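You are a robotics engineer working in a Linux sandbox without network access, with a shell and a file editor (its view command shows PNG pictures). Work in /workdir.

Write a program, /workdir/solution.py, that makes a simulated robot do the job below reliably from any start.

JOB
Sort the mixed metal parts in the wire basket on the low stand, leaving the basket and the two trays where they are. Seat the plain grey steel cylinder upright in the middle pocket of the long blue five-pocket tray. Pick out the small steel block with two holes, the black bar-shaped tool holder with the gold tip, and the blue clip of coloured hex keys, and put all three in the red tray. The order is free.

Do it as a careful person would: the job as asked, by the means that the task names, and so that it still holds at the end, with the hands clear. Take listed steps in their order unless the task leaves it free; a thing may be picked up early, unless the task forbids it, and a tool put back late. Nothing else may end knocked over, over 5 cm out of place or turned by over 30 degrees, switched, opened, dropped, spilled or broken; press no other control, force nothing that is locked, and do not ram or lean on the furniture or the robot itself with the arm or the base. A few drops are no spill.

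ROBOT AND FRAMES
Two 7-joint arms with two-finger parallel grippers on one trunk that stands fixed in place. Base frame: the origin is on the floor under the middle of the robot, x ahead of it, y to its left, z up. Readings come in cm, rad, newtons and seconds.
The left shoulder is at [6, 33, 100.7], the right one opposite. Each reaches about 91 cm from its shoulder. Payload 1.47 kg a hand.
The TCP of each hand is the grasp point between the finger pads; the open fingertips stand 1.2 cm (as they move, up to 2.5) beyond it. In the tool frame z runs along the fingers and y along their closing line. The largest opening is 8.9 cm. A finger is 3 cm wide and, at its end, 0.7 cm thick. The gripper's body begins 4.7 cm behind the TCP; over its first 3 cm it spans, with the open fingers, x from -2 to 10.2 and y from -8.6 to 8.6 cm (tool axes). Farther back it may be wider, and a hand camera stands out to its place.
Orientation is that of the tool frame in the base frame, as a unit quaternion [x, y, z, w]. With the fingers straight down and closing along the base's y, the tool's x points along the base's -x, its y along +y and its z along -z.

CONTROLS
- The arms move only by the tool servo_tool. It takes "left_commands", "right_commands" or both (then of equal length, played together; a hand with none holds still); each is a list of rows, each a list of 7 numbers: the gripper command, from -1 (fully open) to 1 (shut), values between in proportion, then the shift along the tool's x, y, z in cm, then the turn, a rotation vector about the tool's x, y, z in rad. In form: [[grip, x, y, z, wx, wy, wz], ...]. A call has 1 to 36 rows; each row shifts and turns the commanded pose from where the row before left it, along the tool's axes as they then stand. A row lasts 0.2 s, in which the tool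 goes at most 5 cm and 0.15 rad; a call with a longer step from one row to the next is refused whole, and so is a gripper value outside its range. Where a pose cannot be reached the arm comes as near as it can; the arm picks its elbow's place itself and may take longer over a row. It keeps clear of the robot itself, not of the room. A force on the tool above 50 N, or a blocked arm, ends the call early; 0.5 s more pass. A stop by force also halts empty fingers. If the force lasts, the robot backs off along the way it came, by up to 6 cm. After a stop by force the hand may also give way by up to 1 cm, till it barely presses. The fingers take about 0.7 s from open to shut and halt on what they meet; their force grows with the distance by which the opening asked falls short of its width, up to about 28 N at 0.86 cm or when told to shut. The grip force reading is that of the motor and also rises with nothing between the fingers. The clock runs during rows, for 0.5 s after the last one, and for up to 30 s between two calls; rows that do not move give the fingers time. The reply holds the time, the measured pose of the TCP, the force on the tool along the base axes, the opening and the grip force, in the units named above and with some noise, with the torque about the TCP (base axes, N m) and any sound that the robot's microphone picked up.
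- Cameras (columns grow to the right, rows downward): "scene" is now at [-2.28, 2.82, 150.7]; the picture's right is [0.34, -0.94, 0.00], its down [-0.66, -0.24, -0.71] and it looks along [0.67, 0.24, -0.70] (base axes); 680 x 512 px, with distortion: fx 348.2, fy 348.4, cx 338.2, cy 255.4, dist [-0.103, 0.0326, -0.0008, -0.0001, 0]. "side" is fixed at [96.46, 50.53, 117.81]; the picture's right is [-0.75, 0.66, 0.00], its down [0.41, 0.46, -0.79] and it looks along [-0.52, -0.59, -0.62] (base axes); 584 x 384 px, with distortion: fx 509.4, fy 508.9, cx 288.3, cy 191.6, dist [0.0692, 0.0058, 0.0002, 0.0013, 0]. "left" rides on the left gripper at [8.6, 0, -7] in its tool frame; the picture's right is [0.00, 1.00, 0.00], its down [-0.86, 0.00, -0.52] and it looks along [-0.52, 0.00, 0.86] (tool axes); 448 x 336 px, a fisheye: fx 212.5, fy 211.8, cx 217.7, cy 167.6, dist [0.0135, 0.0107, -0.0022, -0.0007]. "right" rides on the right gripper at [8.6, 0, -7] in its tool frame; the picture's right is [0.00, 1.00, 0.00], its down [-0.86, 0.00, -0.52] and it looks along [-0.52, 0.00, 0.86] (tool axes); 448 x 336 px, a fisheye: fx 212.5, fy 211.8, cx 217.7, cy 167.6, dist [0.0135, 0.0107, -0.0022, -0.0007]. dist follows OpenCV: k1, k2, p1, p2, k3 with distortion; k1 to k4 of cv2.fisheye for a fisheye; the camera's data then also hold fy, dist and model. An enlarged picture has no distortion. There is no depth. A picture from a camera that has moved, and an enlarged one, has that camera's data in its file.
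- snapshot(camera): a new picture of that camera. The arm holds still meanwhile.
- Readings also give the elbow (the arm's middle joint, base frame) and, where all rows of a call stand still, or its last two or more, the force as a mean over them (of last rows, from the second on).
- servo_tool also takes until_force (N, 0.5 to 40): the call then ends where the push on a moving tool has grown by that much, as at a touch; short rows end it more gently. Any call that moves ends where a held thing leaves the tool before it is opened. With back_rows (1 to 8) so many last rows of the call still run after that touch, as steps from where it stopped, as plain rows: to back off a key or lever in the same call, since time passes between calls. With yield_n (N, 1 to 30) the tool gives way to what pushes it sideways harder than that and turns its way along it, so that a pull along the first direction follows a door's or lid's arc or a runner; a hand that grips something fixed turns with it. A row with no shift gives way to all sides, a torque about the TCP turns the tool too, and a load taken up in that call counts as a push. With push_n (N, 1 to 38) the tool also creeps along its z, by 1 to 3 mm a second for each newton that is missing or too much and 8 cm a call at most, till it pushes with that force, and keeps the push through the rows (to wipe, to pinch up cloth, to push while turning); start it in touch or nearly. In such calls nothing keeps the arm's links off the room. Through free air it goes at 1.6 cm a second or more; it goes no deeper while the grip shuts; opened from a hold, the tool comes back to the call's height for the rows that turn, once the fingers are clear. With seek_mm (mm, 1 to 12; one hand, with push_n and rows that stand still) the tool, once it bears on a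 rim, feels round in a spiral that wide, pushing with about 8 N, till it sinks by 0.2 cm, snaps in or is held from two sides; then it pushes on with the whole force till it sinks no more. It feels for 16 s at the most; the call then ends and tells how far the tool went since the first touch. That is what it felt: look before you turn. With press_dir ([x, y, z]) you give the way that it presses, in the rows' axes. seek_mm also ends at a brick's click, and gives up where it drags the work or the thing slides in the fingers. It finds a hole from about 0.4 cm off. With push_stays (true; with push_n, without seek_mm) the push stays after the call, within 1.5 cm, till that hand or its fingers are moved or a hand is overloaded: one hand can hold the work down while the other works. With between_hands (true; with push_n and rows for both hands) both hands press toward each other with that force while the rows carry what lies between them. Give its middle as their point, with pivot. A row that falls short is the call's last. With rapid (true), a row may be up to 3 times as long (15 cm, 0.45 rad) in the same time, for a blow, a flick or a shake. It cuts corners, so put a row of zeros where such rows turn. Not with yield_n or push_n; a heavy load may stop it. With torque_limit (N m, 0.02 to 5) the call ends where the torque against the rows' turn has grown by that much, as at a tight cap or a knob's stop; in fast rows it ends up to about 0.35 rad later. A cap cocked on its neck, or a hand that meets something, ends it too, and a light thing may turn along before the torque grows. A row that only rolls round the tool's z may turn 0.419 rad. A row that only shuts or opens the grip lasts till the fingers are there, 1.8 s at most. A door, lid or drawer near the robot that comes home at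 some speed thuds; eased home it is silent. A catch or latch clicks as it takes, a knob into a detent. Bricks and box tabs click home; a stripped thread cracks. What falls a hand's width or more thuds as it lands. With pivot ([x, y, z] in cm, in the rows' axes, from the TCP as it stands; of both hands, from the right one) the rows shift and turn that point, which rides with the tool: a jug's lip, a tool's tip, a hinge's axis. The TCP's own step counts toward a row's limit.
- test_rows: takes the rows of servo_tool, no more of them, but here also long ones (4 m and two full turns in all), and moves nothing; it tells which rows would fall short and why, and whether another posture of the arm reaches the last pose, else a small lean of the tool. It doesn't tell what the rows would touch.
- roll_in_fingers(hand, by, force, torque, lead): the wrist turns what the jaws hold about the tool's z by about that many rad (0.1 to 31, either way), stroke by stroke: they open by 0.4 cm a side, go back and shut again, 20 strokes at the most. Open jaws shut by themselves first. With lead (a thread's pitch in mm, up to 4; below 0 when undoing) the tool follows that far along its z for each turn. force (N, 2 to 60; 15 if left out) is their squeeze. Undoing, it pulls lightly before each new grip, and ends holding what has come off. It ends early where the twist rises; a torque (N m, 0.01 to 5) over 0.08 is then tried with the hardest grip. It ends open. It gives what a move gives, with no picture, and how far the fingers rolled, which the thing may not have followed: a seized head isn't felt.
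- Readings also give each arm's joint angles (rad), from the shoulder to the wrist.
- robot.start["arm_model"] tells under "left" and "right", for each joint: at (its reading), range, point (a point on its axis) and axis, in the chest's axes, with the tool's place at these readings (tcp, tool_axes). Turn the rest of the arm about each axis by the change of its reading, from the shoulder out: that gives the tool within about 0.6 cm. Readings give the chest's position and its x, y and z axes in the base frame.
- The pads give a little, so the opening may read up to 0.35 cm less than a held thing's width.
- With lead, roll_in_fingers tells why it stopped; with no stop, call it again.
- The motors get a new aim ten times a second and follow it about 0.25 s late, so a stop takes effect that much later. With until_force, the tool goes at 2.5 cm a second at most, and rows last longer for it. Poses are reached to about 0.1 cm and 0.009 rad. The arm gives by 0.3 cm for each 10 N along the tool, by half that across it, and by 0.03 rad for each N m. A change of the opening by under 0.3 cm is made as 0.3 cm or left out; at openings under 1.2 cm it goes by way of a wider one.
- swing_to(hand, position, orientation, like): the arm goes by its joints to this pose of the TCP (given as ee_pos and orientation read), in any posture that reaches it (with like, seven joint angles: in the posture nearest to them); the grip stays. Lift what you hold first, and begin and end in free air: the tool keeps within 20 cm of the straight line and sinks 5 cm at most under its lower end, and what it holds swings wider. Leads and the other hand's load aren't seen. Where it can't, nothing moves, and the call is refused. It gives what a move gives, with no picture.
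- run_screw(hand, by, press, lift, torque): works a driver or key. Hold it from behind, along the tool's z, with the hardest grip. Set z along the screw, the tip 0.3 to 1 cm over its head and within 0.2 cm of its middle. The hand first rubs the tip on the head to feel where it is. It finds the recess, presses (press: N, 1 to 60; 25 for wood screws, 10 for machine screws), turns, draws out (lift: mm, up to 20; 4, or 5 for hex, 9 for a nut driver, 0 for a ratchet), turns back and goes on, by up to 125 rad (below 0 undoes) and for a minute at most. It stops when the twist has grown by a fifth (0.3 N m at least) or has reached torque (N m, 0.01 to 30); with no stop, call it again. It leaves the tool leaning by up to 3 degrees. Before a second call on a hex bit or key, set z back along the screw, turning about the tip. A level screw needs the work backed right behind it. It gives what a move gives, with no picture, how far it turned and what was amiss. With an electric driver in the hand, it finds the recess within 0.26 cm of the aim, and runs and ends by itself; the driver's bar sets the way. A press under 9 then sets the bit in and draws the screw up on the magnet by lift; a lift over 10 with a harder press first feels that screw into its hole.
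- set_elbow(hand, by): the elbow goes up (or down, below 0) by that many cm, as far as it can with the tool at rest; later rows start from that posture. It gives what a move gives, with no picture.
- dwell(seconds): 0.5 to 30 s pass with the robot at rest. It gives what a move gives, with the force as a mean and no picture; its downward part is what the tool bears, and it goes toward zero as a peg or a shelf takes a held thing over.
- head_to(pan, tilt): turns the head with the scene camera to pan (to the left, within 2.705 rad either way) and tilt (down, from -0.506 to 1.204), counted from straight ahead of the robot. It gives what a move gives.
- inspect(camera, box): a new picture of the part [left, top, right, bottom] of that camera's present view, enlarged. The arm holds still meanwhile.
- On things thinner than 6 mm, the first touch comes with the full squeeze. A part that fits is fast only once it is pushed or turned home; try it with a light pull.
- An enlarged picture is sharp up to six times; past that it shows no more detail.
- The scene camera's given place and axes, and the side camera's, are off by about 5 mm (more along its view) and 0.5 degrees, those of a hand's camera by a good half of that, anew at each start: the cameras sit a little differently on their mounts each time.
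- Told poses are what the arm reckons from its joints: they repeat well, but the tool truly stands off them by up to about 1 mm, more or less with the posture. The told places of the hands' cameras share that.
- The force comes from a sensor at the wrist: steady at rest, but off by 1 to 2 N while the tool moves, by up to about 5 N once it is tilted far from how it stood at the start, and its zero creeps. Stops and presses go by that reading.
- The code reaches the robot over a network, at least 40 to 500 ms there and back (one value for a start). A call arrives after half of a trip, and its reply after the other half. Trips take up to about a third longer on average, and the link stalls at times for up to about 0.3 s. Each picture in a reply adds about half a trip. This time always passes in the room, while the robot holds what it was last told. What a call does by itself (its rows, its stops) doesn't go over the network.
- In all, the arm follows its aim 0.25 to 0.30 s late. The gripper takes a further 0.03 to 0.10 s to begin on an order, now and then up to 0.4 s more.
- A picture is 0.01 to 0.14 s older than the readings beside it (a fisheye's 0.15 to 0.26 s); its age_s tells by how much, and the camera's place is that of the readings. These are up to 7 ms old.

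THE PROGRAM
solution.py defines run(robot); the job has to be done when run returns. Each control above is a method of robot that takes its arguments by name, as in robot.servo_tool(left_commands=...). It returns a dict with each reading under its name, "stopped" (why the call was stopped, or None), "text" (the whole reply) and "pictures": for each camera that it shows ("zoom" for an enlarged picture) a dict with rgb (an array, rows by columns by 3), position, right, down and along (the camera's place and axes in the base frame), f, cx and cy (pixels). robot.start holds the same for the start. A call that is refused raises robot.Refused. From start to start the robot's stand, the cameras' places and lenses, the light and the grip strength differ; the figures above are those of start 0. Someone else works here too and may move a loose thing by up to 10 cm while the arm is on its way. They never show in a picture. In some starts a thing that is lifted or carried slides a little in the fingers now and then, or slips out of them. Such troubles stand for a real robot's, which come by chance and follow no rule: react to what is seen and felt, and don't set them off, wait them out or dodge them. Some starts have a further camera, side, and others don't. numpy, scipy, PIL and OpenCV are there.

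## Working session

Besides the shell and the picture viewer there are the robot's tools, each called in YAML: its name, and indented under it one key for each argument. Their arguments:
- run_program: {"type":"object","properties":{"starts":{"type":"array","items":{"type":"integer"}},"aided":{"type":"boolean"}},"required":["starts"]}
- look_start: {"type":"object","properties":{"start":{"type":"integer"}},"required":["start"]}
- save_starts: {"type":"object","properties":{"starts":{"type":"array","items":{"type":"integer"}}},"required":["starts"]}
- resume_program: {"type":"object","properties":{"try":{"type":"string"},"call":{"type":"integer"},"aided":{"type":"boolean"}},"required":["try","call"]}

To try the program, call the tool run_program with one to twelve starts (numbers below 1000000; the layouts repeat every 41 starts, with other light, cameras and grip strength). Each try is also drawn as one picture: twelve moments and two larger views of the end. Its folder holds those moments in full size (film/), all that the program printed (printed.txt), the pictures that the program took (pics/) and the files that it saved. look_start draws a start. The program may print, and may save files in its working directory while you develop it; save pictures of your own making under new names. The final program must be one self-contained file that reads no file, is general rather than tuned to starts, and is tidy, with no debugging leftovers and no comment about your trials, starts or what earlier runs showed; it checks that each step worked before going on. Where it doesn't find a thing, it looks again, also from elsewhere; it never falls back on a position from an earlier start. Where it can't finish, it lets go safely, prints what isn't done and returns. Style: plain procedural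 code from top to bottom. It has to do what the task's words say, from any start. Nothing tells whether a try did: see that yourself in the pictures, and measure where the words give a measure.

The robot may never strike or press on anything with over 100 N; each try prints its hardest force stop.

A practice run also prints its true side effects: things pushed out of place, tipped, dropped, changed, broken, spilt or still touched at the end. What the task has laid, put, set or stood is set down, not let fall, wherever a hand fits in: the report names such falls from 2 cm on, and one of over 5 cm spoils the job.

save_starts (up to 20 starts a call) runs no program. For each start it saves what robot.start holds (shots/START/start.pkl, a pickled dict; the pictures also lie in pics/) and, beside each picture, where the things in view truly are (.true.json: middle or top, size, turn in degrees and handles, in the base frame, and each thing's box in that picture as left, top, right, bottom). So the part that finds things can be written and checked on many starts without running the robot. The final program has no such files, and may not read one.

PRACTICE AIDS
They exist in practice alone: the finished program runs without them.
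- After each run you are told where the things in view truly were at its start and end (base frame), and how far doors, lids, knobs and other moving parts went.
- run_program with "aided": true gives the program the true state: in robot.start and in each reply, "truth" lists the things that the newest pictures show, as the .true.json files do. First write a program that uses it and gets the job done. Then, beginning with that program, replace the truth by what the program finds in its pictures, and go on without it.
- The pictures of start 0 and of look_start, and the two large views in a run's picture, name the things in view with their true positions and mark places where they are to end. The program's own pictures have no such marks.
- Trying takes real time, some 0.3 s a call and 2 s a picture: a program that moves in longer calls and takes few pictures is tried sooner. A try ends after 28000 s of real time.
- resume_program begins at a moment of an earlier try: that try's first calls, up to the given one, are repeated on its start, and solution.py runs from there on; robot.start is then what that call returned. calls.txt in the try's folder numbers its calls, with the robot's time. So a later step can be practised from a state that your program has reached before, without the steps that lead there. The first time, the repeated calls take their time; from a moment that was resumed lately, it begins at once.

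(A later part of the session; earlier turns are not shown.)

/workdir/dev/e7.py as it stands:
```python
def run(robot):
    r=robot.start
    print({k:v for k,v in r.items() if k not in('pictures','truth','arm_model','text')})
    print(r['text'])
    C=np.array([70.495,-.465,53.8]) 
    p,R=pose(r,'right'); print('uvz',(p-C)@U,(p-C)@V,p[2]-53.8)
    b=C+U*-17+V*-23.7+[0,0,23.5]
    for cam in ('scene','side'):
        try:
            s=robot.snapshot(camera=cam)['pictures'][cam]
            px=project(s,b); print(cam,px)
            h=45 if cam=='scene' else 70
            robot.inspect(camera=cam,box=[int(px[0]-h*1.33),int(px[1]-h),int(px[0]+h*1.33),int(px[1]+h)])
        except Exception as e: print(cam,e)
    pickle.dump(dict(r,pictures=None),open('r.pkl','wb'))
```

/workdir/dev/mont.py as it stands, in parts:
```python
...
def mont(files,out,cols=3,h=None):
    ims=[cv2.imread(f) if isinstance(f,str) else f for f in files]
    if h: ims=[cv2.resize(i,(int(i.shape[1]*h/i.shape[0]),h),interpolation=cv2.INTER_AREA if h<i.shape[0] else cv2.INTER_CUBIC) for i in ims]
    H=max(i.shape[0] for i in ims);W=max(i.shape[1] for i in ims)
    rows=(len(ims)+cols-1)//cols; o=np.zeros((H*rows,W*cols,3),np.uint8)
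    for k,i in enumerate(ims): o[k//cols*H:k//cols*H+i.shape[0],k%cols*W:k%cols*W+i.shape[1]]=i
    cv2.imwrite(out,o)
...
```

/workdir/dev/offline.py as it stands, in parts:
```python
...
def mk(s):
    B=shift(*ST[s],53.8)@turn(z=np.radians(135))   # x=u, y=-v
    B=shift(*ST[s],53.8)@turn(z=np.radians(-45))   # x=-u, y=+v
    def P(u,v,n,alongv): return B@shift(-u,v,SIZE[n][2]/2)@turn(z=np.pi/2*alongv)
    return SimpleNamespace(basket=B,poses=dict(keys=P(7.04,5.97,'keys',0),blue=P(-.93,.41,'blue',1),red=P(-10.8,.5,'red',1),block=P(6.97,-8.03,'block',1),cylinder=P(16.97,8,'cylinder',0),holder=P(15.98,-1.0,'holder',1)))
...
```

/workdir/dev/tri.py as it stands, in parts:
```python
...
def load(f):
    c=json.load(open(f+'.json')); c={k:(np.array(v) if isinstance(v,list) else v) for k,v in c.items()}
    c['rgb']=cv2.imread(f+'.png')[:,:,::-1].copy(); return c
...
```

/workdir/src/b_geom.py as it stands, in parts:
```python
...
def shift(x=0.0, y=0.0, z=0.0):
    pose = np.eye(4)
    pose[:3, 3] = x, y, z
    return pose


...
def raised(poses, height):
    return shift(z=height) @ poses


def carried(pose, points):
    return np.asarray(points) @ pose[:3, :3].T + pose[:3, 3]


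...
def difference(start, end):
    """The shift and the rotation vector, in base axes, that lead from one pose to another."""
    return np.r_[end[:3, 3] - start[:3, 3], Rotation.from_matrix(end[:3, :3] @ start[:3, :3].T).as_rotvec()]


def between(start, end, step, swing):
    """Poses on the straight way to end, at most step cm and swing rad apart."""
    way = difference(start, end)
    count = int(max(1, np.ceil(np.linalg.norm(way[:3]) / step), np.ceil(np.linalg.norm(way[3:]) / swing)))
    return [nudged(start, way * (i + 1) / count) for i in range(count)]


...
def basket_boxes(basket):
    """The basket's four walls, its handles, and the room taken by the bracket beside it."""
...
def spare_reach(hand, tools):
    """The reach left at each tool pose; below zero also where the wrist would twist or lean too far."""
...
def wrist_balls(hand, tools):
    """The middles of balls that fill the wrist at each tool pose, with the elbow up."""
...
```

resume_program:
  try: "012_start3"
  call: 71
  aided: true

```text
start 3: the program crashed; ended at 152 s after 0 calls; force stops 0; side effects: hex key set is still touched; picture: runs/013_start3/film.png
truly, at the start (base frame, cm): steel blank middle [64.1, 17.2, 56.8], turned 135.0 degrees; blue tray third pocket top [71.5, -0.8, 54.2], turned -135.0 degrees; spare chuck jaw middle [59.9, -1.2, 54.7], turned 135.0 degrees; reject tray middle [78.5, -7.8, 55.8], turned -135.0 degrees; turning tool holder middle [58.6, 10.2, 55.0], turned 135.0 degrees; hex key set middle [69.8, 8.7, 55.2], turned 135.0 degrees; bright parts basket middle [70.5, -0.5, 64.1], turned 135.0 degrees; stand mat middle [68.3, 6.4, 52.7], its own corners [[106.3, 1.7, 53.1], [66.1, 41.2, 48.4], [33.3, 7.9, 47.6], [72.6,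 -31.3, 53.1]], 96% lying open; pocket tray middle [71.5, -0.8, 54.6], turned -135.0 degrees
truly, at the end (base frame, cm): steel blank middle [64.1, 17.2, 56.8], turned 135.0 degrees; blue tray third pocket top [71.5, -0.8, 54.2], turned -135.0 degrees; spare chuck jaw middle [59.9, -1.2, 54.7], turned 135.0 degrees; reject tray middle [78.5, -7.8, 55.8], turned -135.0 degrees; turning tool holder middle [58.5, 10.2, 55.0], turned 135.0 degrees; hex key set middle [79.0, -4.1, 60.4], turned -138.0 degrees; bright parts basket middle [70.5, -0.5, 64.1], turned 135.0 degrees; pocket tray middle [71.5, -0.8, 54.6], turned -135.0 degrees; stand mat middle [68.3, 6.4, 52.8], its own corners [[106.3, 1.7, 53.1], [66.1, 41.2, 48.4], [33.3, 7.9, 47.6], [72.6, -31.3, 53.1]], 96% lying open
m was blocked; the commanded pose is now the measured one', 'time': 151.7, 'left_ee_pos': [41.99, 32.97, 92.05], 'left_orientation': [1.0, -0.001, 0.0, 0.0], 'left_force': [-0.3, -0.3, -0.3], 'left_ft_torque': [0.04, -0.06, 0.02], 'left_width': 8.83, 'left_gripper_force': 0.1, 'left_joint angles': [0.162, -0.316, -0.154, 2.499, -0.059, 0.956, 0.049], 'left_elbow': [2.01, 34.5, 130.2], 'right_ee_pos': [77.52, -5.46, 62.67], 'right_orientation': [0.891, 0.341, 0.279, -0.108], 'right_force': [0.1, -0.1, -1.5], 'right_ft_torque': [-0.04, 0.07, -0.01], 'right_width': 3.61, 'right_gripper_force': 27.2, 'right_joint angles': [-0.052, 1.515, 0.618, 1.033, -0.764, 0.23, -0.164], 'right_elbow': [35.61, -31.51, 97.99], "right joints allow a turn about the tool's z of": [4.189, -2.967], 'the right forearm leant on something, up to 15 N': '', 'chest position': [0.0, -0.01, 100.7], 'chest axes': [[1.0, 0.0, 0.0], [0.0, 1.0, 0.0], [0.0, 0.0, 1.0]], 'head pan, tilt': [0.002, 0.902], 'stops so far': 1, 'stopped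 in row 10 (right hand)': 'the arm was blocked; the commanded pose is now the measured one'}
time: 151.7
left_ee_pos: [41.99, 32.97, 92.05]
left_orientation: [1.0, -0.001, 0.0, 0.0]
left_force: [-0.3, -0.3, -0.3]
left_ft_torque: [0.04, -0.06, 0.02]
left_width: 8.83
left_gripper_force: 0.1
left_joint angles: [0.162, -0.316, -0.154, 2.499, -0.059, 0.956, 0.049]
left_elbow: [2.01, 34.5, 130.2]
right_ee_pos: [77.52, -5.46, 62.67]
right_orientation: [0.891, 0.341, 0.279, -0.108]
right_force: [0.1, -0.1, -1.5]
right_ft_torque: [-0.04, 0.07, -0.01]
right_width: 3.61
right_gripper_force: 27.2
right_joint angles: [-0.052, 1.515, 0.618, 1.033, -0.764, 0.23, -0.164]
right_elbow: [35.61, -31.51, 97.99]
right joints allow a turn about the tool's z of: [4.189, -2.967]
the right forearm leant on something, up to 15 N
chest position: [0.0, -0.01, 100.7]
chest axes: [[1.0, 0.0, 0.0], [0.0, 1.0, 0.0], [0.0, 0.0, 1.0]]
head pan, tilt: [0.002, 0.902]
stops so far: 1
stopped in row 10 (right hand): the arm was blocked; the commanded pose is now the measured one
Traceback (most recent call last):
  File "solution.py", line 60, in run
    p,R=pose(r,'right'); print('uvz',(p-C)@U,(p-C)@V,p[2]-53.8)
                                           ^
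NameError: name 'U' is not defined
```

```bash
cd /workdir; cat > dev/fk.py <<'EOF'
import numpy as np,pickle
from scipy.spatial.transform import Rotation as Rot
AM=pickle.load(open('/workdir/shots/2/start.pkl','rb'))['arm_model']
def fk(q,hand='right'):
    M=AM[hand]
    pts=np.array(M['point'],float); ax=np.array(M['axis'],float); tcp=np.array(M['tcp'],float); TA=np.array(M['tool_axes'],float)
    for i in range(7):
        R=Rot.from_rotvec(ax[i]*(q[i]-M['at'][i])).as_matrix(); o=pts[i].copy()
        pts[i+1:]=(pts[i+1:]-o)@R.T+o; ax[i+1:]=ax[i+1:]@R.T; tcp=R@(tcp-o)+o; TA=TA@R.T
    return pts+[0,0,100.7],ax,tcp+[0,0,100.7],TA
EOF
cat > tmp/c.py <<'EOF'
exec(open('dev/offline.py').read().split("if __name__")[0]); exec(open('dev/fk.py').read())
np.set_printoptions(precision=2,suppress=True,linewidth=150)
print(AM['right'])
job=mk('D'); C=job.basket[:3,3]
def uvz(p): d=p-C; return np.stack([d@U,d@V,d[...,2]],-1)
q=[-0.052, 1.515, 0.618, 1.033, -0.764, 0.23, -0.164]
pts,ax,tcp,TA=fk(q); print(uvz(pts),uvz(tcp)); print(np.stack([ax@U,ax@V,ax[:,2]],1))
T=shift(*tcp); T[:3,:3]=TA.T
print(uvz(wrist_balls('right',T[None])[0]))
pts,ax,tcp,TA=fk([0]*7); print(pts,ax,tcp,TA)
EOF
python3 tmp/c.py; cat dev/common.py dev/exp.py dev/e7.py > solution.py
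```

```text
{'at': [-0.35814, 0.66968, 0.79796, 1.79298, -0.58608, 0.93288, -2.44573], 'range': [[-3.05433, 3.05433], [-2.02458, 2.05949], [-3.05433, 3.05433], [-0.05236, 3.15905], [-3.05433, 3.05433], [-1.65806, 3.10669], [-3.05433, 3.05433]], 'point': [[6.0, -33.0, 0.0], [6.0, -33.0, 0.0], [23.03, -39.37, 22.97], [27.04, -36.86, 20.7], [53.86, -20.06, 5.48], [53.86, -20.06, 5.48], [59.7, -15.18, -4.22]], 'axis': [[0.0, 0.0, 1.0], [0.3505, 0.9366, 0.0], [0.5814, -0.2175, 0.784], [-0.281, 0.8506, 0.4444], [0.6167, 0.5148, -0.5956], [-0.6408, 0.7677, 0.0001], [-0.0001, 0.0001, -1.0]], 'slides': [False, False, False, False, False, False, False], 'tcp': [59.7, -15.18, -19.2], 'tool_axes': [[-1.0, 0.0003, 0.0001], [0.0003, 1.0, 0.0001], [-0.0001, 0.0001, -1.0]]}
[[ 22.6  -68.61  46.9 ]
 [ 22.6  -68.61  46.9 ]
 [  0.87 -49.03  48.54]
 [  2.73 -46.61  44.27]
 [ -6.21 -18.71  24.9 ]
 [ -6.21 -18.71  24.9 ]
 [ -8.08  -7.09  21.23]] [-8.51  1.46  8.94]
[[ 0.    0.    1.  ]
 [ 0.67  0.74  0.  ]
 [-0.74  0.67  0.06]
 [ 0.57  0.58  0.58]
 [-0.08  0.74 -0.67]
 [ 0.98  0.19  0.1 ]
 [-0.03  0.57 -0.82]]
[[ -7.92 -10.23  25.73]
 [ -7.75 -13.54  30.49]
 [  0.23 -13.72  28.13]
 [ -1.9  -16.54  26.25]
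 [ -4.02 -19.35  24.36]
 [ -1.83 -22.67  28.97]
 [  1.95 -23.87  34.99]]
[[  6.   -33.   100.7 ]
 [  6.   -33.   100.7 ]
 [  6.   -33.   130.  ]
 [ 11.24 -33.   130.  ]
 [  3.5  -33.01 164.25]
 [  3.5  -33.01 164.25]
 [ -4.11 -33.   173.95]] [[ 0.  0.  1.]
 [-0.  1.  0.]
 [ 0.  0.  1.]
 [-0.  1. -0.]
 [ 0. -0.  1.]
 [-0.  1.  0.]
 [-0.  0.  1.]] [ -4.11 -33.   188.93] [[-1. -0. -0.]
 [ 0. -1.  0.]
 [-0.  0.  1.]]
```

resume_program:
  try: "012_start3"
  call: 71
  aided: true

```text
start 3: the program ran to its end; ended at 153 s after 4 calls; force stops 0; side effects: hex key set is still touched; picture: runs/014_start3/film.png
truly, at the start (base frame, cm): steel blank middle [64.1, 17.2, 56.8], turned 135.0 degrees; blue tray third pocket top [71.5, -0.8, 54.2], turned -135.0 degrees; spare chuck jaw middle [59.9, -1.2, 54.7], turned 135.0 degrees; reject tray middle [78.5, -7.8, 55.8], turned -135.0 degrees; turning tool holder middle [58.6, 10.2, 55.0], turned 135.0 degrees; hex key set middle [69.8, 8.7, 55.2], turned 135.0 degrees; bright parts basket middle [70.5, -0.5, 64.1], turned 135.0 degrees; stand mat middle [68.3, 6.4, 52.7], its own corners [[106.3, 1.7, 53.1], [66.1, 41.2, 48.4], [33.3, 7.9, 47.6], [72.6, -31.3, 53.1]], 96% lying open; pocket tray middle [71.5, -0.8, 54.6], turned -135.0 degrees
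truly, at the end (base frame, cm): steel blank middle [64.1, 17.2, 56.8], turned 135.0 degrees; blue tray third pocket top [71.5, -0.8, 54.2], turned -135.0 degrees; spare chuck jaw middle [59.9, -1.2, 54.7], turned 135.0 degrees; reject tray middle [78.5, -7.8, 55.8], turned -135.0 degrees; turning tool holder middle [58.5, 10.2, 55.0], turned 135.0 degrees; hex key set middle [78.9, -4.0, 60.0], turned -138.0 degrees; bright parts basket middle [70.5, -0.5, 64.1], turned 135.0 degrees; pocket tray middle [71.5, -0.8, 54.6], turned -135.0 degrees; stand mat middle [68.3, 6.4, 52.8], its own corners [[106.3, 1.7, 53.1], [66.1, 41.2, 48.4], [33.3, 7.9, 47.6], [72.6, -31.3, 53.1]], 96% lying open
{'stopped': 'stopped in row 10 (right hand): the arm was blocked (forearm on something outside); the commanded pose is now the measured one', 'time': 151.8, 'left_ee_pos': [41.99, 32.98, 92.05], 'left_orientation': [1.0, -0.001, 0.0, 0.0], 'left_force': [-0.2, -0.3, -0.1], 'left_ft_torque': [0.04, -0.04, 0.01], 'left_width': 8.83, 'left_gripper_force': 0.1, 'left_joint angles': [0.162, -0.316, -0.154, 2.499, -0.059, 0.956, 0.049], 'left_elbow': [2.01, 34.5, 130.2], 'right_ee_pos': [77.5, -5.32, 62.74], 'right_orientation': [0.89, 0.341, 0.279, -0.114], 'right_force': [0.1, -0.1, -1.5], 'right_ft_torque': [-0.03, 0.05, 0.0], 'right_width': 3.61, 'right_gripper_force': 27.2, 'right_joint angles': [-0.059, 1.522, 0.635, 1.031, -0.761, 0.234, -0.182], 'right_elbow': [35.61, -31.61, 97.89], "right joints allow a turn about the tool's z of": [4.189, -2.967], 'the right forearm leant on something, up to 16 N': '', 'chest position': [0.0, -0.01, 100.7], 'chest axes': [[1.0, 0.0, 0.0], [0.0, 1.0, 0.0], [0.0, 0.0, 1.0]], 'head pan, tilt': [0.002, 0.902], 'stops so far': 1, 'stopped in row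 10 (right hand)': 'the arm was blocked (forearm on something outside); the commanded pose is now the measured one'}
time: 151.8
left_ee_pos: [41.99, 32.98, 92.05]
left_orientation: [1.0, -0.001, 0.0, 0.0]
left_force: [-0.2, -0.3, -0.1]
left_ft_torque: [0.04, -0.04, 0.01]
left_width: 8.83
left_gripper_force: 0.1
left_joint angles: [0.162, -0.316, -0.154, 2.499, -0.059, 0.956, 0.049]
left_elbow: [2.01, 34.5, 130.2]
right_ee_pos: [77.5, -5.32, 62.74]
right_orientation: [0.89, 0.341, 0.279, -0.114]
right_force: [0.1, -0.1, -1.5]
right_ft_torque: [-0.03, 0.05, 0.0]
right_width: 3.61
right_gripper_force: 27.2
right_joint angles: [-0.059, 1.522, 0.635, 1.031, -0.761, 0.234, -0.182]
right_elbow: [35.61, -31.61, 97.89]
right joints allow a turn about the tool's z of: [4.189, -2.967]
the right forearm leant on something, up to 16 N
chest position: [0.0, -0.01, 100.7]
chest axes: [[1.0, 0.0, 0.0], [0.0, 1.0, 0.0], [0.0, 0.0, 1.0]]
head pan, tilt: [0.002, 0.902]
stops so far: 1
stopped in row 10 (right hand): the arm was blocked (forearm on something outside); the commanded pose is now the measured one
uvz -8.38628642487245 1.520279579551073 8.940000000000005
scene [433.01891968 227.73184299]
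side [ 66.1941238  127.60626984]
side -26 is not a number from 0 to 584
```

```bash
cd /workdir
cat > tmp/d.py <<'EOF'
exec(open('dev/offline.py').read().split("if __name__")[0]); exec(open('dev/fk.py').read())
np.set_printoptions(precision=2,suppress=True,linewidth=170)
def P(q,h):
    pts,ax,tcp,TA=fk(q,h); T=shift(*tcp); T[:3,:3]=TA.T; return T,pts,ax
def follow(q,h,goal,W=np.ones(7)):
    q=np.array(q,float)
    for g in between(P(q,h)[0],goal,1.0,0.05):
        for _ in range(3):
            T,pts,ax=P(q,h); J=np.r_[np.cross(ax,T[:3,3]-pts).T/100,ax.T]; e=difference(T,g)*[.01,.01,.01,1,1,1]
            q=q+W*(J.T@np.linalg.solve((J*W)@J.T+1e-7*np.eye(6),e))
    return q
for run in ('012_start4','012_start3'):
    L=pickle.load(open(f'runs/{run}/log.pkl','rb'))['log']
    last={}
    for e in L[:70]:
        h=e['hand']
        if h=='scene': continue
        q=np.array(e['now'][h+'_joint angles'])
        if h in last and np.abs(q-last[h]).max()>0.05:
            p=follow(last[h],h,P(q,h)[0]); print(h,e['tag'].ljust(16),q,'J3 from %.2f to %.2f pred %.2f'%(last[h][2],q[2],p[2]))
        last[h]=q
EOF
python3 tmp/d.py
```

```text
right wide             [ 0.14  0.5   0.3   2.09  0.14  0.17 -0.55] J3 from 0.23 to 0.30 pred 0.30
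right wide             [ 0.58  0.41  0.11  2.23  0.09  0.07 -0.21] J3 from 0.30 to 0.11 pred 0.11
left confirm keys     [-0.05  1.25  0.55  1.28 -0.76  0.81 -0.07] J3 from 0.33 to 0.55 pred 0.61
left load keys        [-0.15  1.38  0.73  1.24 -1.    0.89 -1.55] J3 from 0.55 to 0.73 pred 0.73
left survey           [ 0.6   0.91  0.26  1.24 -0.72  1.12  1.9 ] J3 from 0.73 to 0.26 pred 0.25
left survey           [ 0.47  0.47  0.29  1.97 -0.79  0.86  2.08] J3 from 0.26 to 0.29 pred 0.27
right confirm keys     [ 0.54  1.32  0.13  1.18 -0.06  0.19 -0.21] J3 from 0.11 to 0.13 pred 0.10
right load keys        [ 0.21  1.39  0.29  1.02 -0.09  0.34 -0.51] J3 from 0.13 to 0.29 pred 0.28
right survey           [ 0.04  0.52  0.39  2.1  -0.02  0.15 -0.42] J3 from 0.29 to 0.39 pred 0.39
right survey           [ 0.5   0.41  0.17  2.24 -0.06  0.05 -0.09] J3 from 0.39 to 0.17 pred 0.17
right confirm red      [ 0.26  1.41  0.24  0.95 -0.08  0.44 -0.47] J3 from 0.17 to 0.24 pred 0.26
right survey           [ 0.06  0.52  0.38  2.09  0.01  0.16 -0.44] J3 from 0.24 to 0.38 pred 0.39
right survey           [ 0.5   0.41  0.17  2.24 -0.04  0.06 -0.11] J3 from 0.38 to 0.17 pred 0.17
right confirm block    [ 0.53  1.03  0.08  1.62 -0.11  0.35 -0.12] J3 from 0.17 to 0.08 pred 0.07
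right load block       [ 0.26  1.32  0.14  0.99 -0.1   0.71 -0.42] J3 from 0.08 to 0.14 pred 0.14
right survey           [ 0.1   0.51  0.34  2.09  0.04  0.16 -0.46] J3 from 0.14 to 0.34 pred 0.36
right survey           [ 0.55  0.42  0.13  2.24 -0.01  0.06 -0.12] J3 from 0.34 to 0.13 pred 0.13
right confirm red      [ 0.32  1.26  0.1   1.12 -0.07  0.64 -0.39] J3 from 0.13 to 0.10 pred 0.10
right survey           [ 0.13  0.51  0.32  2.09  0.08  0.16 -0.49] J3 from 0.10 to 0.32 pred 0.33
right survey           [ 0.57  0.42  0.11  2.23  0.03  0.07 -0.15] J3 from 0.32 to 0.11 pred 0.11
right confirm holder   [ 0.76  1.05  0.01  1.63  0.01  0.2  -0.03] J3 from 0.11 to 0.01 pred 0.00
right load holder      [ 0.32  1.28  0.06  1.   -0.04  0.78 -0.43] J3 from 0.01 to 0.06 pred 0.06
right survey           [ 0.15  0.5   0.3   2.09  0.14  0.17 -0.54] J3 from 0.06 to 0.30 pred 0.31
right survey           [ 0.59  0.41  0.1   2.23  0.08  0.07 -0.2 ] J3 from 0.30 to 0.10 pred 0.10
left confirm cylinder [ 0.24  0.9  -0.02  1.78  0.02  0.46 -1.37] J3 from 0.29 to -0.02 pred 0.63
left load cylinder    [ 0.46  1.38 -0.02  0.86  0.02  0.9  -1.13] J3 from -0.02 to -0.02 pred -0.02
left survey           [ 1.22  1.02 -0.71  1.29  0.18  0.97  1.48] J3 from -0.02 to -0.71 pred -0.84
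left survey           [ 1.56  0.67 -0.89  2.03  0.11  0.65  1.49] J3 from -0.71 to -0.89 pred -0.87
right wide             [ 0.09  0.55  0.29  1.99  0.23  0.23 -0.7 ] J3 from 0.25 to 0.29 pred 0.28
right wide             [ 0.43  0.43  0.18  2.2   0.2   0.09 -0.41] J3 from 0.29 to 0.18 pred 0.17
left confirm keys     [ 0.08  1.41  0.55  0.94 -0.69  0.95 -0.15] J3 from 0.25 to 0.55 pred 0.60
left load keys        [ 0.13  1.34  0.4   1.09 -0.54  0.82  0.89] J3 from 0.55 to 0.40 pred 0.39
left survey           [ 0.71  1.18  0.17  0.75 -0.62  1.28  1.76] J3 from 0.40 to 0.17 pred 0.15
left survey           [ 0.57  0.6   0.21  1.76 -0.73  0.92  2.02] J3 from 0.17 to 0.21 pred 0.18
right confirm keys     [ 0.79  1.28 -0.29  1.31 -0.56  0.01  1.08] J3 from 0.18 to -0.29 pred -0.39
right survey           [-0.27  0.66  0.62  1.98 -0.48  0.26 -0.17] J3 from -0.29 to 0.62 pred 0.72
right survey           [ 0.09  0.49  0.44  2.17 -0.54  0.12  0.18] J3 from 0.62 to 0.44 pred 0.45
right confirm keys     [ 0.82  1.29 -0.31  1.3  -0.54  0.04  1.11] J3 from 0.44 to -0.31 pred -0.36
right load keys        [ 0.85  1.32 -0.37  1.38 -0.41 -0.07  1.  ] J3 from -0.31 to -0.37 pred -0.36
right survey           [-0.25  0.64  0.6   1.98 -0.41  0.25 -0.22] J3 from -0.37 to 0.60 pred 0.72
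right survey           [ 0.11  0.48  0.43  2.18 -0.46  0.12  0.11] J3 from 0.60 to 0.43 pred 0.43
right confirm keys     [ 0.85  1.25 -0.35  1.43 -0.42 -0.06  0.99] J3 from 0.43 to -0.35 pred -0.36
right load keys        [ 0.86  1.32 -0.37  1.38 -0.32 -0.08  0.93] J3 from -0.35 to -0.37 pred -0.37
right survey           [-0.23  0.63  0.57  2.   -0.36  0.23 -0.25] J3 from -0.37 to 0.57 pred 0.69
right survey           [ 0.15  0.47  0.39  2.19 -0.41  0.1   0.08] J3 from 0.57 to 0.39 pred 0.39
right confirm block    [ 0.28  1.08  0.22  1.67 -0.49  0.12  0.05] J3 from 0.39 to 0.22 pred 0.21
right load block       [ 0.02  1.37  0.42  1.06 -0.41  0.5  -0.39] J3 from 0.22 to 0.42 pred 0.43
right load block       [ 0.27  1.19  0.24  1.51 -0.45  0.17 -0.03] J3 from 0.42 to 0.24 pred 0.24
right survey           [-0.18  0.62  0.53  1.99 -0.29  0.24 -0.31] J3 from 0.24 to 0.53 pred 0.58
right survey           [ 0.18  0.47  0.37  2.19 -0.33  0.1   0.02] J3 from 0.53 to 0.37 pred 0.37
right confirm block    [ 0.27  1.09  0.2   1.68 -0.37  0.02 -0.08] J3 from 0.37 to 0.20 pred 0.20
right load block       [ 0.28  1.18  0.21  1.57 -0.35  0.05 -0.11] J3 from 0.20 to 0.21 pred 0.21
right survey           [-0.15  0.61  0.51  2.   -0.23  0.23 -0.35] J3 from 0.21 to 0.51 pred 0.54
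right survey           [ 0.22  0.46  0.34  2.19 -0.27  0.1  -0.03] J3 from 0.51 to 0.34 pred 0.34
right confirm block    [ 0.29  1.12  0.2   1.62 -0.31  0.04 -0.14] J3 from 0.34 to 0.20 pred 0.20
right load block       [ 0.3   1.17  0.19  1.58 -0.3   0.03 -0.15] J3 from 0.20 to 0.19 pred 0.19
right survey           [-0.14  0.6   0.49  2.   -0.18  0.22 -0.39] J3 from 0.19 to 0.49 pred 0.52
right survey           [ 0.23  0.45  0.33  2.2  -0.21  0.09 -0.08] J3 from 0.49 to 0.33 pred 0.33
right confirm block    [ 0.29  1.12  0.2   1.62 -0.26  0.04 -0.18] J3 from 0.33 to 0.20 pred 0.20
right load block       [ 0.3   1.17  0.19  1.58 -0.25  0.03 -0.19] J3 from 0.20 to 0.19 pred 0.19
right survey           [-0.1   0.59  0.45  2.   -0.14  0.23 -0.41] J3 from 0.19 to 0.45 pred 0.49
right survey           [ 0.27  0.45  0.3   2.19 -0.18  0.1  -0.1 ] J3 from 0.45 to 0.30 pred 0.30
right confirm holder   [ 0.56  1.14  0.12  1.49 -0.25  0.2   0.04] J3 from 0.30 to 0.12 pred 0.11
right load holder      [ 0.13  1.39  0.31  0.97 -0.22  0.53 -0.46] J3 from 0.12 to 0.31 pred 0.32
right survey           [-0.09  0.59  0.45  2.   -0.13  0.22 -0.42] J3 from 0.31 to 0.45 pred 0.47
right survey           [ 0.29  0.45  0.28  2.2  -0.17  0.09 -0.1 ] J3 from 0.45 to 0.28 pred 0.28
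left confirm cylinder [ 0.19  0.93  0.08  1.79  0.32  0.21 -0.86] J3 from 0.21 to 0.08 pred 0.57
left survey           [ 1.04  1.24 -0.67  0.79  0.21  1.2   1.5 ] J3 from 0.08 to -0.67 pred -0.88
left survey           [ 1.45  0.78 -0.82  1.8   0.16  0.75  1.46] J3 from -0.67 to -0.82 pred -0.81
left confirm cylinder [ 0.9   1.13 -0.6   1.72  0.25  0.29  1.2 ] J3 from -0.82 to -0.60 pred -0.60
```

```bash
cd /workdir; cat > tmp/e.py <<'EOF'
exec(open('tmp/d.py').read().split("for run in")[0])
def balls(q,h):
    T,pts,ax=P(q,h); z=T[:3,2]; behind=T[:3,3]-WRIST_BACK*z; joint=pts[5]; hinge=ax[5]; fore=-ax[4]
    return np.stack([behind + 4.2 * z, behind - 1.6 * z, joint + 3 * hinge, joint - hinge, joint - 5 * hinge,
                     joint - 4 * hinge + 6 * fore, joint + 12 * fore])
def clear(job,b):
    out=[]
    for pose, half in basket_boxes(job.basket):
        outside = np.maximum(np.abs(carried(np.linalg.inv(pose), b)) - half, 0); out.append(np.linalg.norm(outside,axis=1)-WRIST_RADIUS)
    out=np.array(out); return 'bracket %.1f (ball %d) rim %.1f (ball %d)'%(out[0].min(),out[0].argmin(),out[1:].min(),out[1:].min(0).argmin())
def sweep(job,q,h='right',dz=0):
    T=raised(P(q,h)[0],dz); q=follow(q,h,T)
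    print('static',clear(job,wrist_balls(h,T[None])[0]),'reach',spare_reach(h,T))
    for i in range(60):
        _,pts,ax=P(q,h)
        if i%4==0: print(q,'elbow z %.2f'%pts[3,2],clear(job,balls(q,h)))
        J=np.r_[np.cross(ax,T[:3,3]-pts).T/100,ax.T]; n=np.linalg.svd(J)[2][-1]
        if i==0: n*=-np.sign(n[2])
        else: n*=np.sign(n@n0)
        n0=n; q=follow(q+0.06*n,h,T)
if __name__=='__main__':
  sweep(mk('D'),[-0.052, 1.515, 0.618, 1.033, -0.764, 0.23, -0.164])
  sweep(mk('D'),[0.023, 1.372, 0.419, 1.056, -0.41, 0.503, -0.391],dz=-2)
  sweep(mk('C'),[0.073, 1.503, 0.454, 0.927, -0.15, 0.253, -0.654],dz=-4.8)
EOF
python3 tmp/e.py
```

```text
static bracket 6.2 (ball 4) rim 5.9 (ball 4) reach [3.55]
[-0.05  1.52  0.62  1.03 -0.76  0.23 -0.16] elbow z 98.07 bracket -0.7 (ball 4) rim 6.0 (ball 4)
[-0.01  1.48  0.53  1.06 -0.58  0.19 -0.26] elbow z 98.90 bracket 0.1 (ball 4) rim 5.8 (ball 4)
[ 0.04  1.45  0.47  1.07 -0.39  0.16 -0.38] elbow z 99.60 bracket 1.0 (ball 4) rim 5.7 (ball 4)
[ 0.08  1.43  0.41  1.09 -0.2   0.15 -0.5 ] elbow z 100.17 bracket 2.1 (ball 4) rim 5.6 (ball 4)
[ 0.12  1.41  0.36  1.09 -0.01  0.14 -0.63] elbow z 100.62 bracket 3.2 (ball 4) rim 5.6 (ball 4)
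[ 0.17  1.39  0.3   1.09  0.18  0.15 -0.76] elbow z 100.96 bracket 4.4 (ball 4) rim 5.7 (ball 4)
[ 0.22  1.38  0.24  1.08  0.37  0.16 -0.88] elbow z 101.18 bracket 5.5 (ball 4) rim 5.8 (ball 4)
[ 0.27  1.38  0.17  1.06  0.56  0.19 -1.  ] elbow z 101.28 bracket 6.5 (ball 4) rim 5.9 (ball 4)
[ 0.33  1.38  0.08  1.04  0.75  0.23 -1.1 ] elbow z 101.27 bracket 6.7 (ball 1) rim 6.1 (ball 4)
[ 0.39  1.38 -0.03  1.01  0.93  0.27 -1.18] elbow z 101.13 bracket 6.7 (ball 1) rim 6.3 (ball 4)
[ 0.46  1.39 -0.15  0.99  1.1   0.33 -1.24] elbow z 100.86 bracket 6.7 (ball 1) rim 6.5 (ball 4)
[ 0.53  1.41 -0.29  0.98  1.27  0.4  -1.28] elbow z 100.45 bracket 6.7 (ball 1) rim 6.6 (ball 4)
[ 0.59  1.44 -0.43  0.97  1.42  0.47 -1.3 ] elbow z 99.89 bracket 6.7 (ball 1) rim 6.7 (ball 4)
[ 0.66  1.47 -0.58  0.97  1.58  0.54 -1.31] elbow z 99.16 bracket 6.7 (ball 1) rim 6.7 (ball 4)
[ 0.72  1.52 -0.74  0.97  1.72  0.62 -1.3 ] elbow z 98.23 bracket 6.7 (ball 1) rim 6.7 (ball 4)
static bracket 1.1 (ball 4) rim 8.3 (ball 4) reach [2.73]
[ 0.04  1.43  0.42  1.   -0.41  0.5  -0.4 ] elbow z 99.99 bracket -2.0 (ball 4) rim 8.3 (ball 4)
[ 0.1   1.41  0.31  1.01 -0.22  0.48 -0.49] elbow z 100.55 bracket -1.3 (ball 4) rim 8.3 (ball 4)
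[ 0.16  1.39  0.21  1.01 -0.04  0.47 -0.58] elbow z 100.94 bracket -0.6 (ball 4) rim 8.3 (ball 4)
[ 0.22  1.38  0.11  1.01  0.15  0.47 -0.68] elbow z 101.14 bracket 0.3 (ball 4) rim 8.3 (ball 4)
[ 0.29  1.38  0.    1.    0.33  0.49 -0.77] elbow z 101.15 bracket 1.1 (ball 4) rim 8.3 (ball 4)
[ 0.35  1.39 -0.11  0.99  0.51  0.52 -0.85] elbow z 100.98 bracket 1.9 (ball 4) rim 8.4 (ball 4)
[ 0.42  1.4  -0.23  0.97  0.69  0.55 -0.93] elbow z 100.63 bracket 2.5 (ball 4) rim 8.4 (ball 4)
[ 0.48  1.42 -0.36  0.96  0.86  0.6  -0.99] elbow z 100.11 bracket 3.1 (ball 4) rim 8.4 (ball 4)
[ 0.55  1.46 -0.49  0.94  1.03  0.66 -1.03] elbow z 99.44 bracket 3.5 (ball 4) rim 8.5 (ball 4)
[ 0.6   1.5  -0.63  0.93  1.19  0.73 -1.07] elbow z 98.63 bracket 3.8 (ball 4) rim 8.5 (ball 4)
[ 0.66  1.55 -0.78  0.92  1.35  0.8  -1.09] elbow z 97.69 bracket 4.0 (ball 4) rim 8.5 (ball 4)
[ 0.7   1.6  -0.93  0.92  1.51  0.87 -1.1 ] elbow z 96.63 bracket 4.1 (ball 4) rim 8.5 (ball 4)
[ 0.75  1.67 -1.08  0.92  1.66  0.95 -1.1 ] elbow z 95.44 bracket 4.1 (ball 4) rim 8.5 (ball 4)
[ 0.78  1.74 -1.23  0.92  1.81  1.02 -1.09] elbow z 94.14 bracket 4.0 (ball 4) rim 8.5 (ball 4)
[ 0.8   1.81 -1.38  0.93  1.96  1.1  -1.06] elbow z 92.73 bracket 3.8 (ball 4) rim 8.5 (ball 4)
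static bracket 0.9 (ball 1) rim 2.7 (ball 0) reach [0.2]
[ 0.13  1.72  0.49  0.64 -0.14  0.32 -0.72] elbow z 91.89 bracket 0.9 (ball 1) rim 2.7 (ball 0)
[ 0.17  1.7   0.39  0.64  0.05  0.32 -0.8 ] elbow z 92.22 bracket 0.9 (ball 1) rim 2.7 (ball 0)
[ 0.22  1.68  0.29  0.64  0.25  0.33 -0.89] elbow z 92.39 bracket 0.9 (ball 1) rim 2.7 (ball 0)
[ 0.26  1.68  0.18  0.62  0.44  0.35 -0.97] elbow z 92.37 bracket 0.9 (ball 1) rim 2.7 (ball 0)
[ 0.31  1.68  0.06  0.6   0.63  0.38 -1.03] elbow z 92.19 bracket 0.9 (ball 1) rim 2.7 (ball 0)
[ 0.35  1.69 -0.08  0.57  0.81  0.41 -1.08] elbow z 91.89 bracket 0.9 (ball 1) rim 2.7 (ball 0)
[ 0.39  1.71 -0.22  0.55  0.99  0.46 -1.12] elbow z 91.55 bracket 0.9 (ball 1) rim 2.7 (ball 0)
[ 0.43  1.73 -0.37  0.53  1.16  0.5  -1.14] elbow z 91.21 bracket 0.9 (ball 1) rim 2.7 (ball 0)
[ 0.46  1.75 -0.52  0.51  1.34  0.54 -1.15] elbow z 90.92 bracket 0.9 (ball 1) rim 2.7 (ball 0)
[ 0.5   1.78 -0.68  0.51  1.51  0.59 -1.16] elbow z 90.68 bracket 0.9 (ball 1) rim 2.7 (ball 0)
[ 0.53  1.81 -0.84  0.51  1.67  0.64 -1.16] elbow z 90.49 bracket 0.9 (ball 1) rim 2.7 (ball 0)
[ 0.55  1.84 -1.01  0.51  1.83  0.68 -1.15] elbow z 90.30 bracket 0.9 (ball 1) rim 2.7 (ball 0)
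[ 0.58  1.87 -1.17  0.53  2.    0.73 -1.14] elbow z 90.06 bracket 0.9 (ball 1) rim 2.7 (ball 0)
[ 0.6   1.91 -1.34  0.55  2.15  0.78 -1.12] elbow z 89.73 bracket 0.9 (ball 1) rim 2.7 (ball 0)
[ 0.62  1.96 -1.51  0.57  2.31  0.83 -1.09] elbow z 89.27 bracket 0.9 (ball 1) rim 2.7 (ball 0)
```

```bash
cd /workdir
cat dev/mont.py; cat > tmp/f.py <<'EOF'
import pickle,cv2,sys,numpy as np
sys.path.insert(0,'dev'); from mont import mont
L=pickle.load(open('runs/012_start2/log.pkl','rb'))['log']
for i,e in enumerate(L[:45]): print(i,e['tag'],e['hand'],e['now']['time'],e['now']['right_width'],e['now']['stopped'])
ims=[cv2.imdecode(L[i]['pic']['rgb'],1)[:,:,::-1].copy() for i in map(int,sys.argv[1:])]
if ims: mont(ims,'tmp/m.png',3)
EOF
python3 tmp/f.py; sed -n 58,100p runs/012_start2/calls.txt | tr '\n' ';'
```

```text
import sys,cv2,numpy as np
def mont(files,out,cols=3,h=None):
    ims=[cv2.imread(f) if isinstance(f,str) else f for f in files]
    if h: ims=[cv2.resize(i,(int(i.shape[1]*h/i.shape[0]),h),interpolation=cv2.INTER_AREA if h<i.shape[0] else cv2.INTER_CUBIC) for i in ims]
    H=max(i.shape[0] for i in ims);W=max(i.shape[1] for i in ims)
    rows=(len(ims)+cols-1)//cols; o=np.zeros((H*rows,W*cols,3),np.uint8)
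    for k,i in enumerate(ims): o[k//cols*H:k//cols*H+i.shape[0],k%cols*W:k%cols*W+i.shape[1]]=i
    cv2.imwrite(out,o)
if __name__=='__main__':
    mont(sys.argv[4:],sys.argv[1],int(sys.argv[2]),int(sys.argv[3]) or None)
0 head scene 21.2 8.87 None
1 headzoom scene 21.2 8.87 None
2 fingers right 28.0 8.87 None
3 wide right 31.6 8.87 None
4 survey right 31.6 8.87 None
5 survey right 31.6 8.87 None
6 wide right 34.8 8.87 None
7 survey right 34.8 8.87 None
8 survey right 34.8 8.87 None
9 fingers left 48.8 8.87 None
10 confirm keys left 58.3 8.87 None
11 load keys left 69.3 8.87 None
12 survey left 84.4 8.87 None
13 survey left 84.4 8.87 None
14 survey left 87.4 8.87 None
15 survey left 87.4 8.87 None
16 confirm keys right 104.3 5.19 None
17 load keys right 121.5 3.6 None
18 survey right 137.7 8.87 None
19 survey right 137.7 8.87 None
20 survey right 140.7 8.87 None
21 survey right 140.7 8.87 None
22 confirm red right 148.7 6.99 None
23 survey right 163.3 8.87 None
24 survey right 163.3 8.87 None
25 survey right 166.3 8.87 None
26 survey right 166.3 8.87 None
27 confirm red right 174.7 6.41 None
28 survey right 189.1 8.87 None
29 survey right 189.1 8.87 None
30 survey right 192.2 8.87 None
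31 survey right 192.2 8.87 None
32 confirm block left 209.0 8.87 None
33 load block left 218.0 8.87 None
34 survey left 232.5 8.87 None
35 survey left 232.5 8.87 None
36 survey left 235.6 8.87 None
37 survey left 235.6 8.87 None
38 confirm block right 251.9 4.15 None
39 load block right 276.5 2.61 None
40 survey right 287.9 8.87 None
41 survey right 287.9 8.87 None
42 survey right 291.0 8.87 None
43 survey right 291.0 8.87 None
44 confirm block right 299.7 3.31 None
58 126.0 s servo_tool;59 128.3 s servo_tool;60 130.6 s servo_tool;61 132.5 s servo_tool;62 136.0 s servo_tool;63 137.7 s servo_tool;64 137.8 s inspect;65 138.1 s inspect;66 140.7 s servo_tool;67 140.8 s inspect;68 141.1 s inspect;69 143.0 s servo_tool;70 146.7 s servo_tool;71 148.7 s servo_tool;72 148.9 s inspect;73 152.5 s servo_tool;74 155.1 s servo_tool;75 156.6 s servo_tool;76 158.5 s servo_tool;77 161.6 s servo_tool;78 163.3 s servo_tool;79 163.4 s inspect;80 163.7 s inspect;81 166.3 s servo_tool;82 166.4 s inspect;83 166.7 s inspect;84 168.8 s servo_tool;85 172.6 s servo_tool;86 174.7 s servo_tool;87 174.9 s inspect;88 178.5 s servo_tool;89 180.9 s servo_tool;90 182.4 s servo_tool;91 184.3 s servo_tool;92 187.4 s servo_tool;93 189.1 s servo_tool;94 189.3 s inspect;95 189.6 s inspect;96 192.2 s servo_tool;97 192.3 s inspect;98 192.6 s inspect;99 199.0 s servo_tool;100 200.7 s servo_tool;
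```

```bash
cd /workdir; sed -i 's/mont(ims,.tmp\/m.png.,3)/mont(ims,"tmp\/m.png",3)/' tmp/f.py; python3 tmp/f.py 16 17 22 27 29 31 >/dev/null
```

```text
(no output)
```

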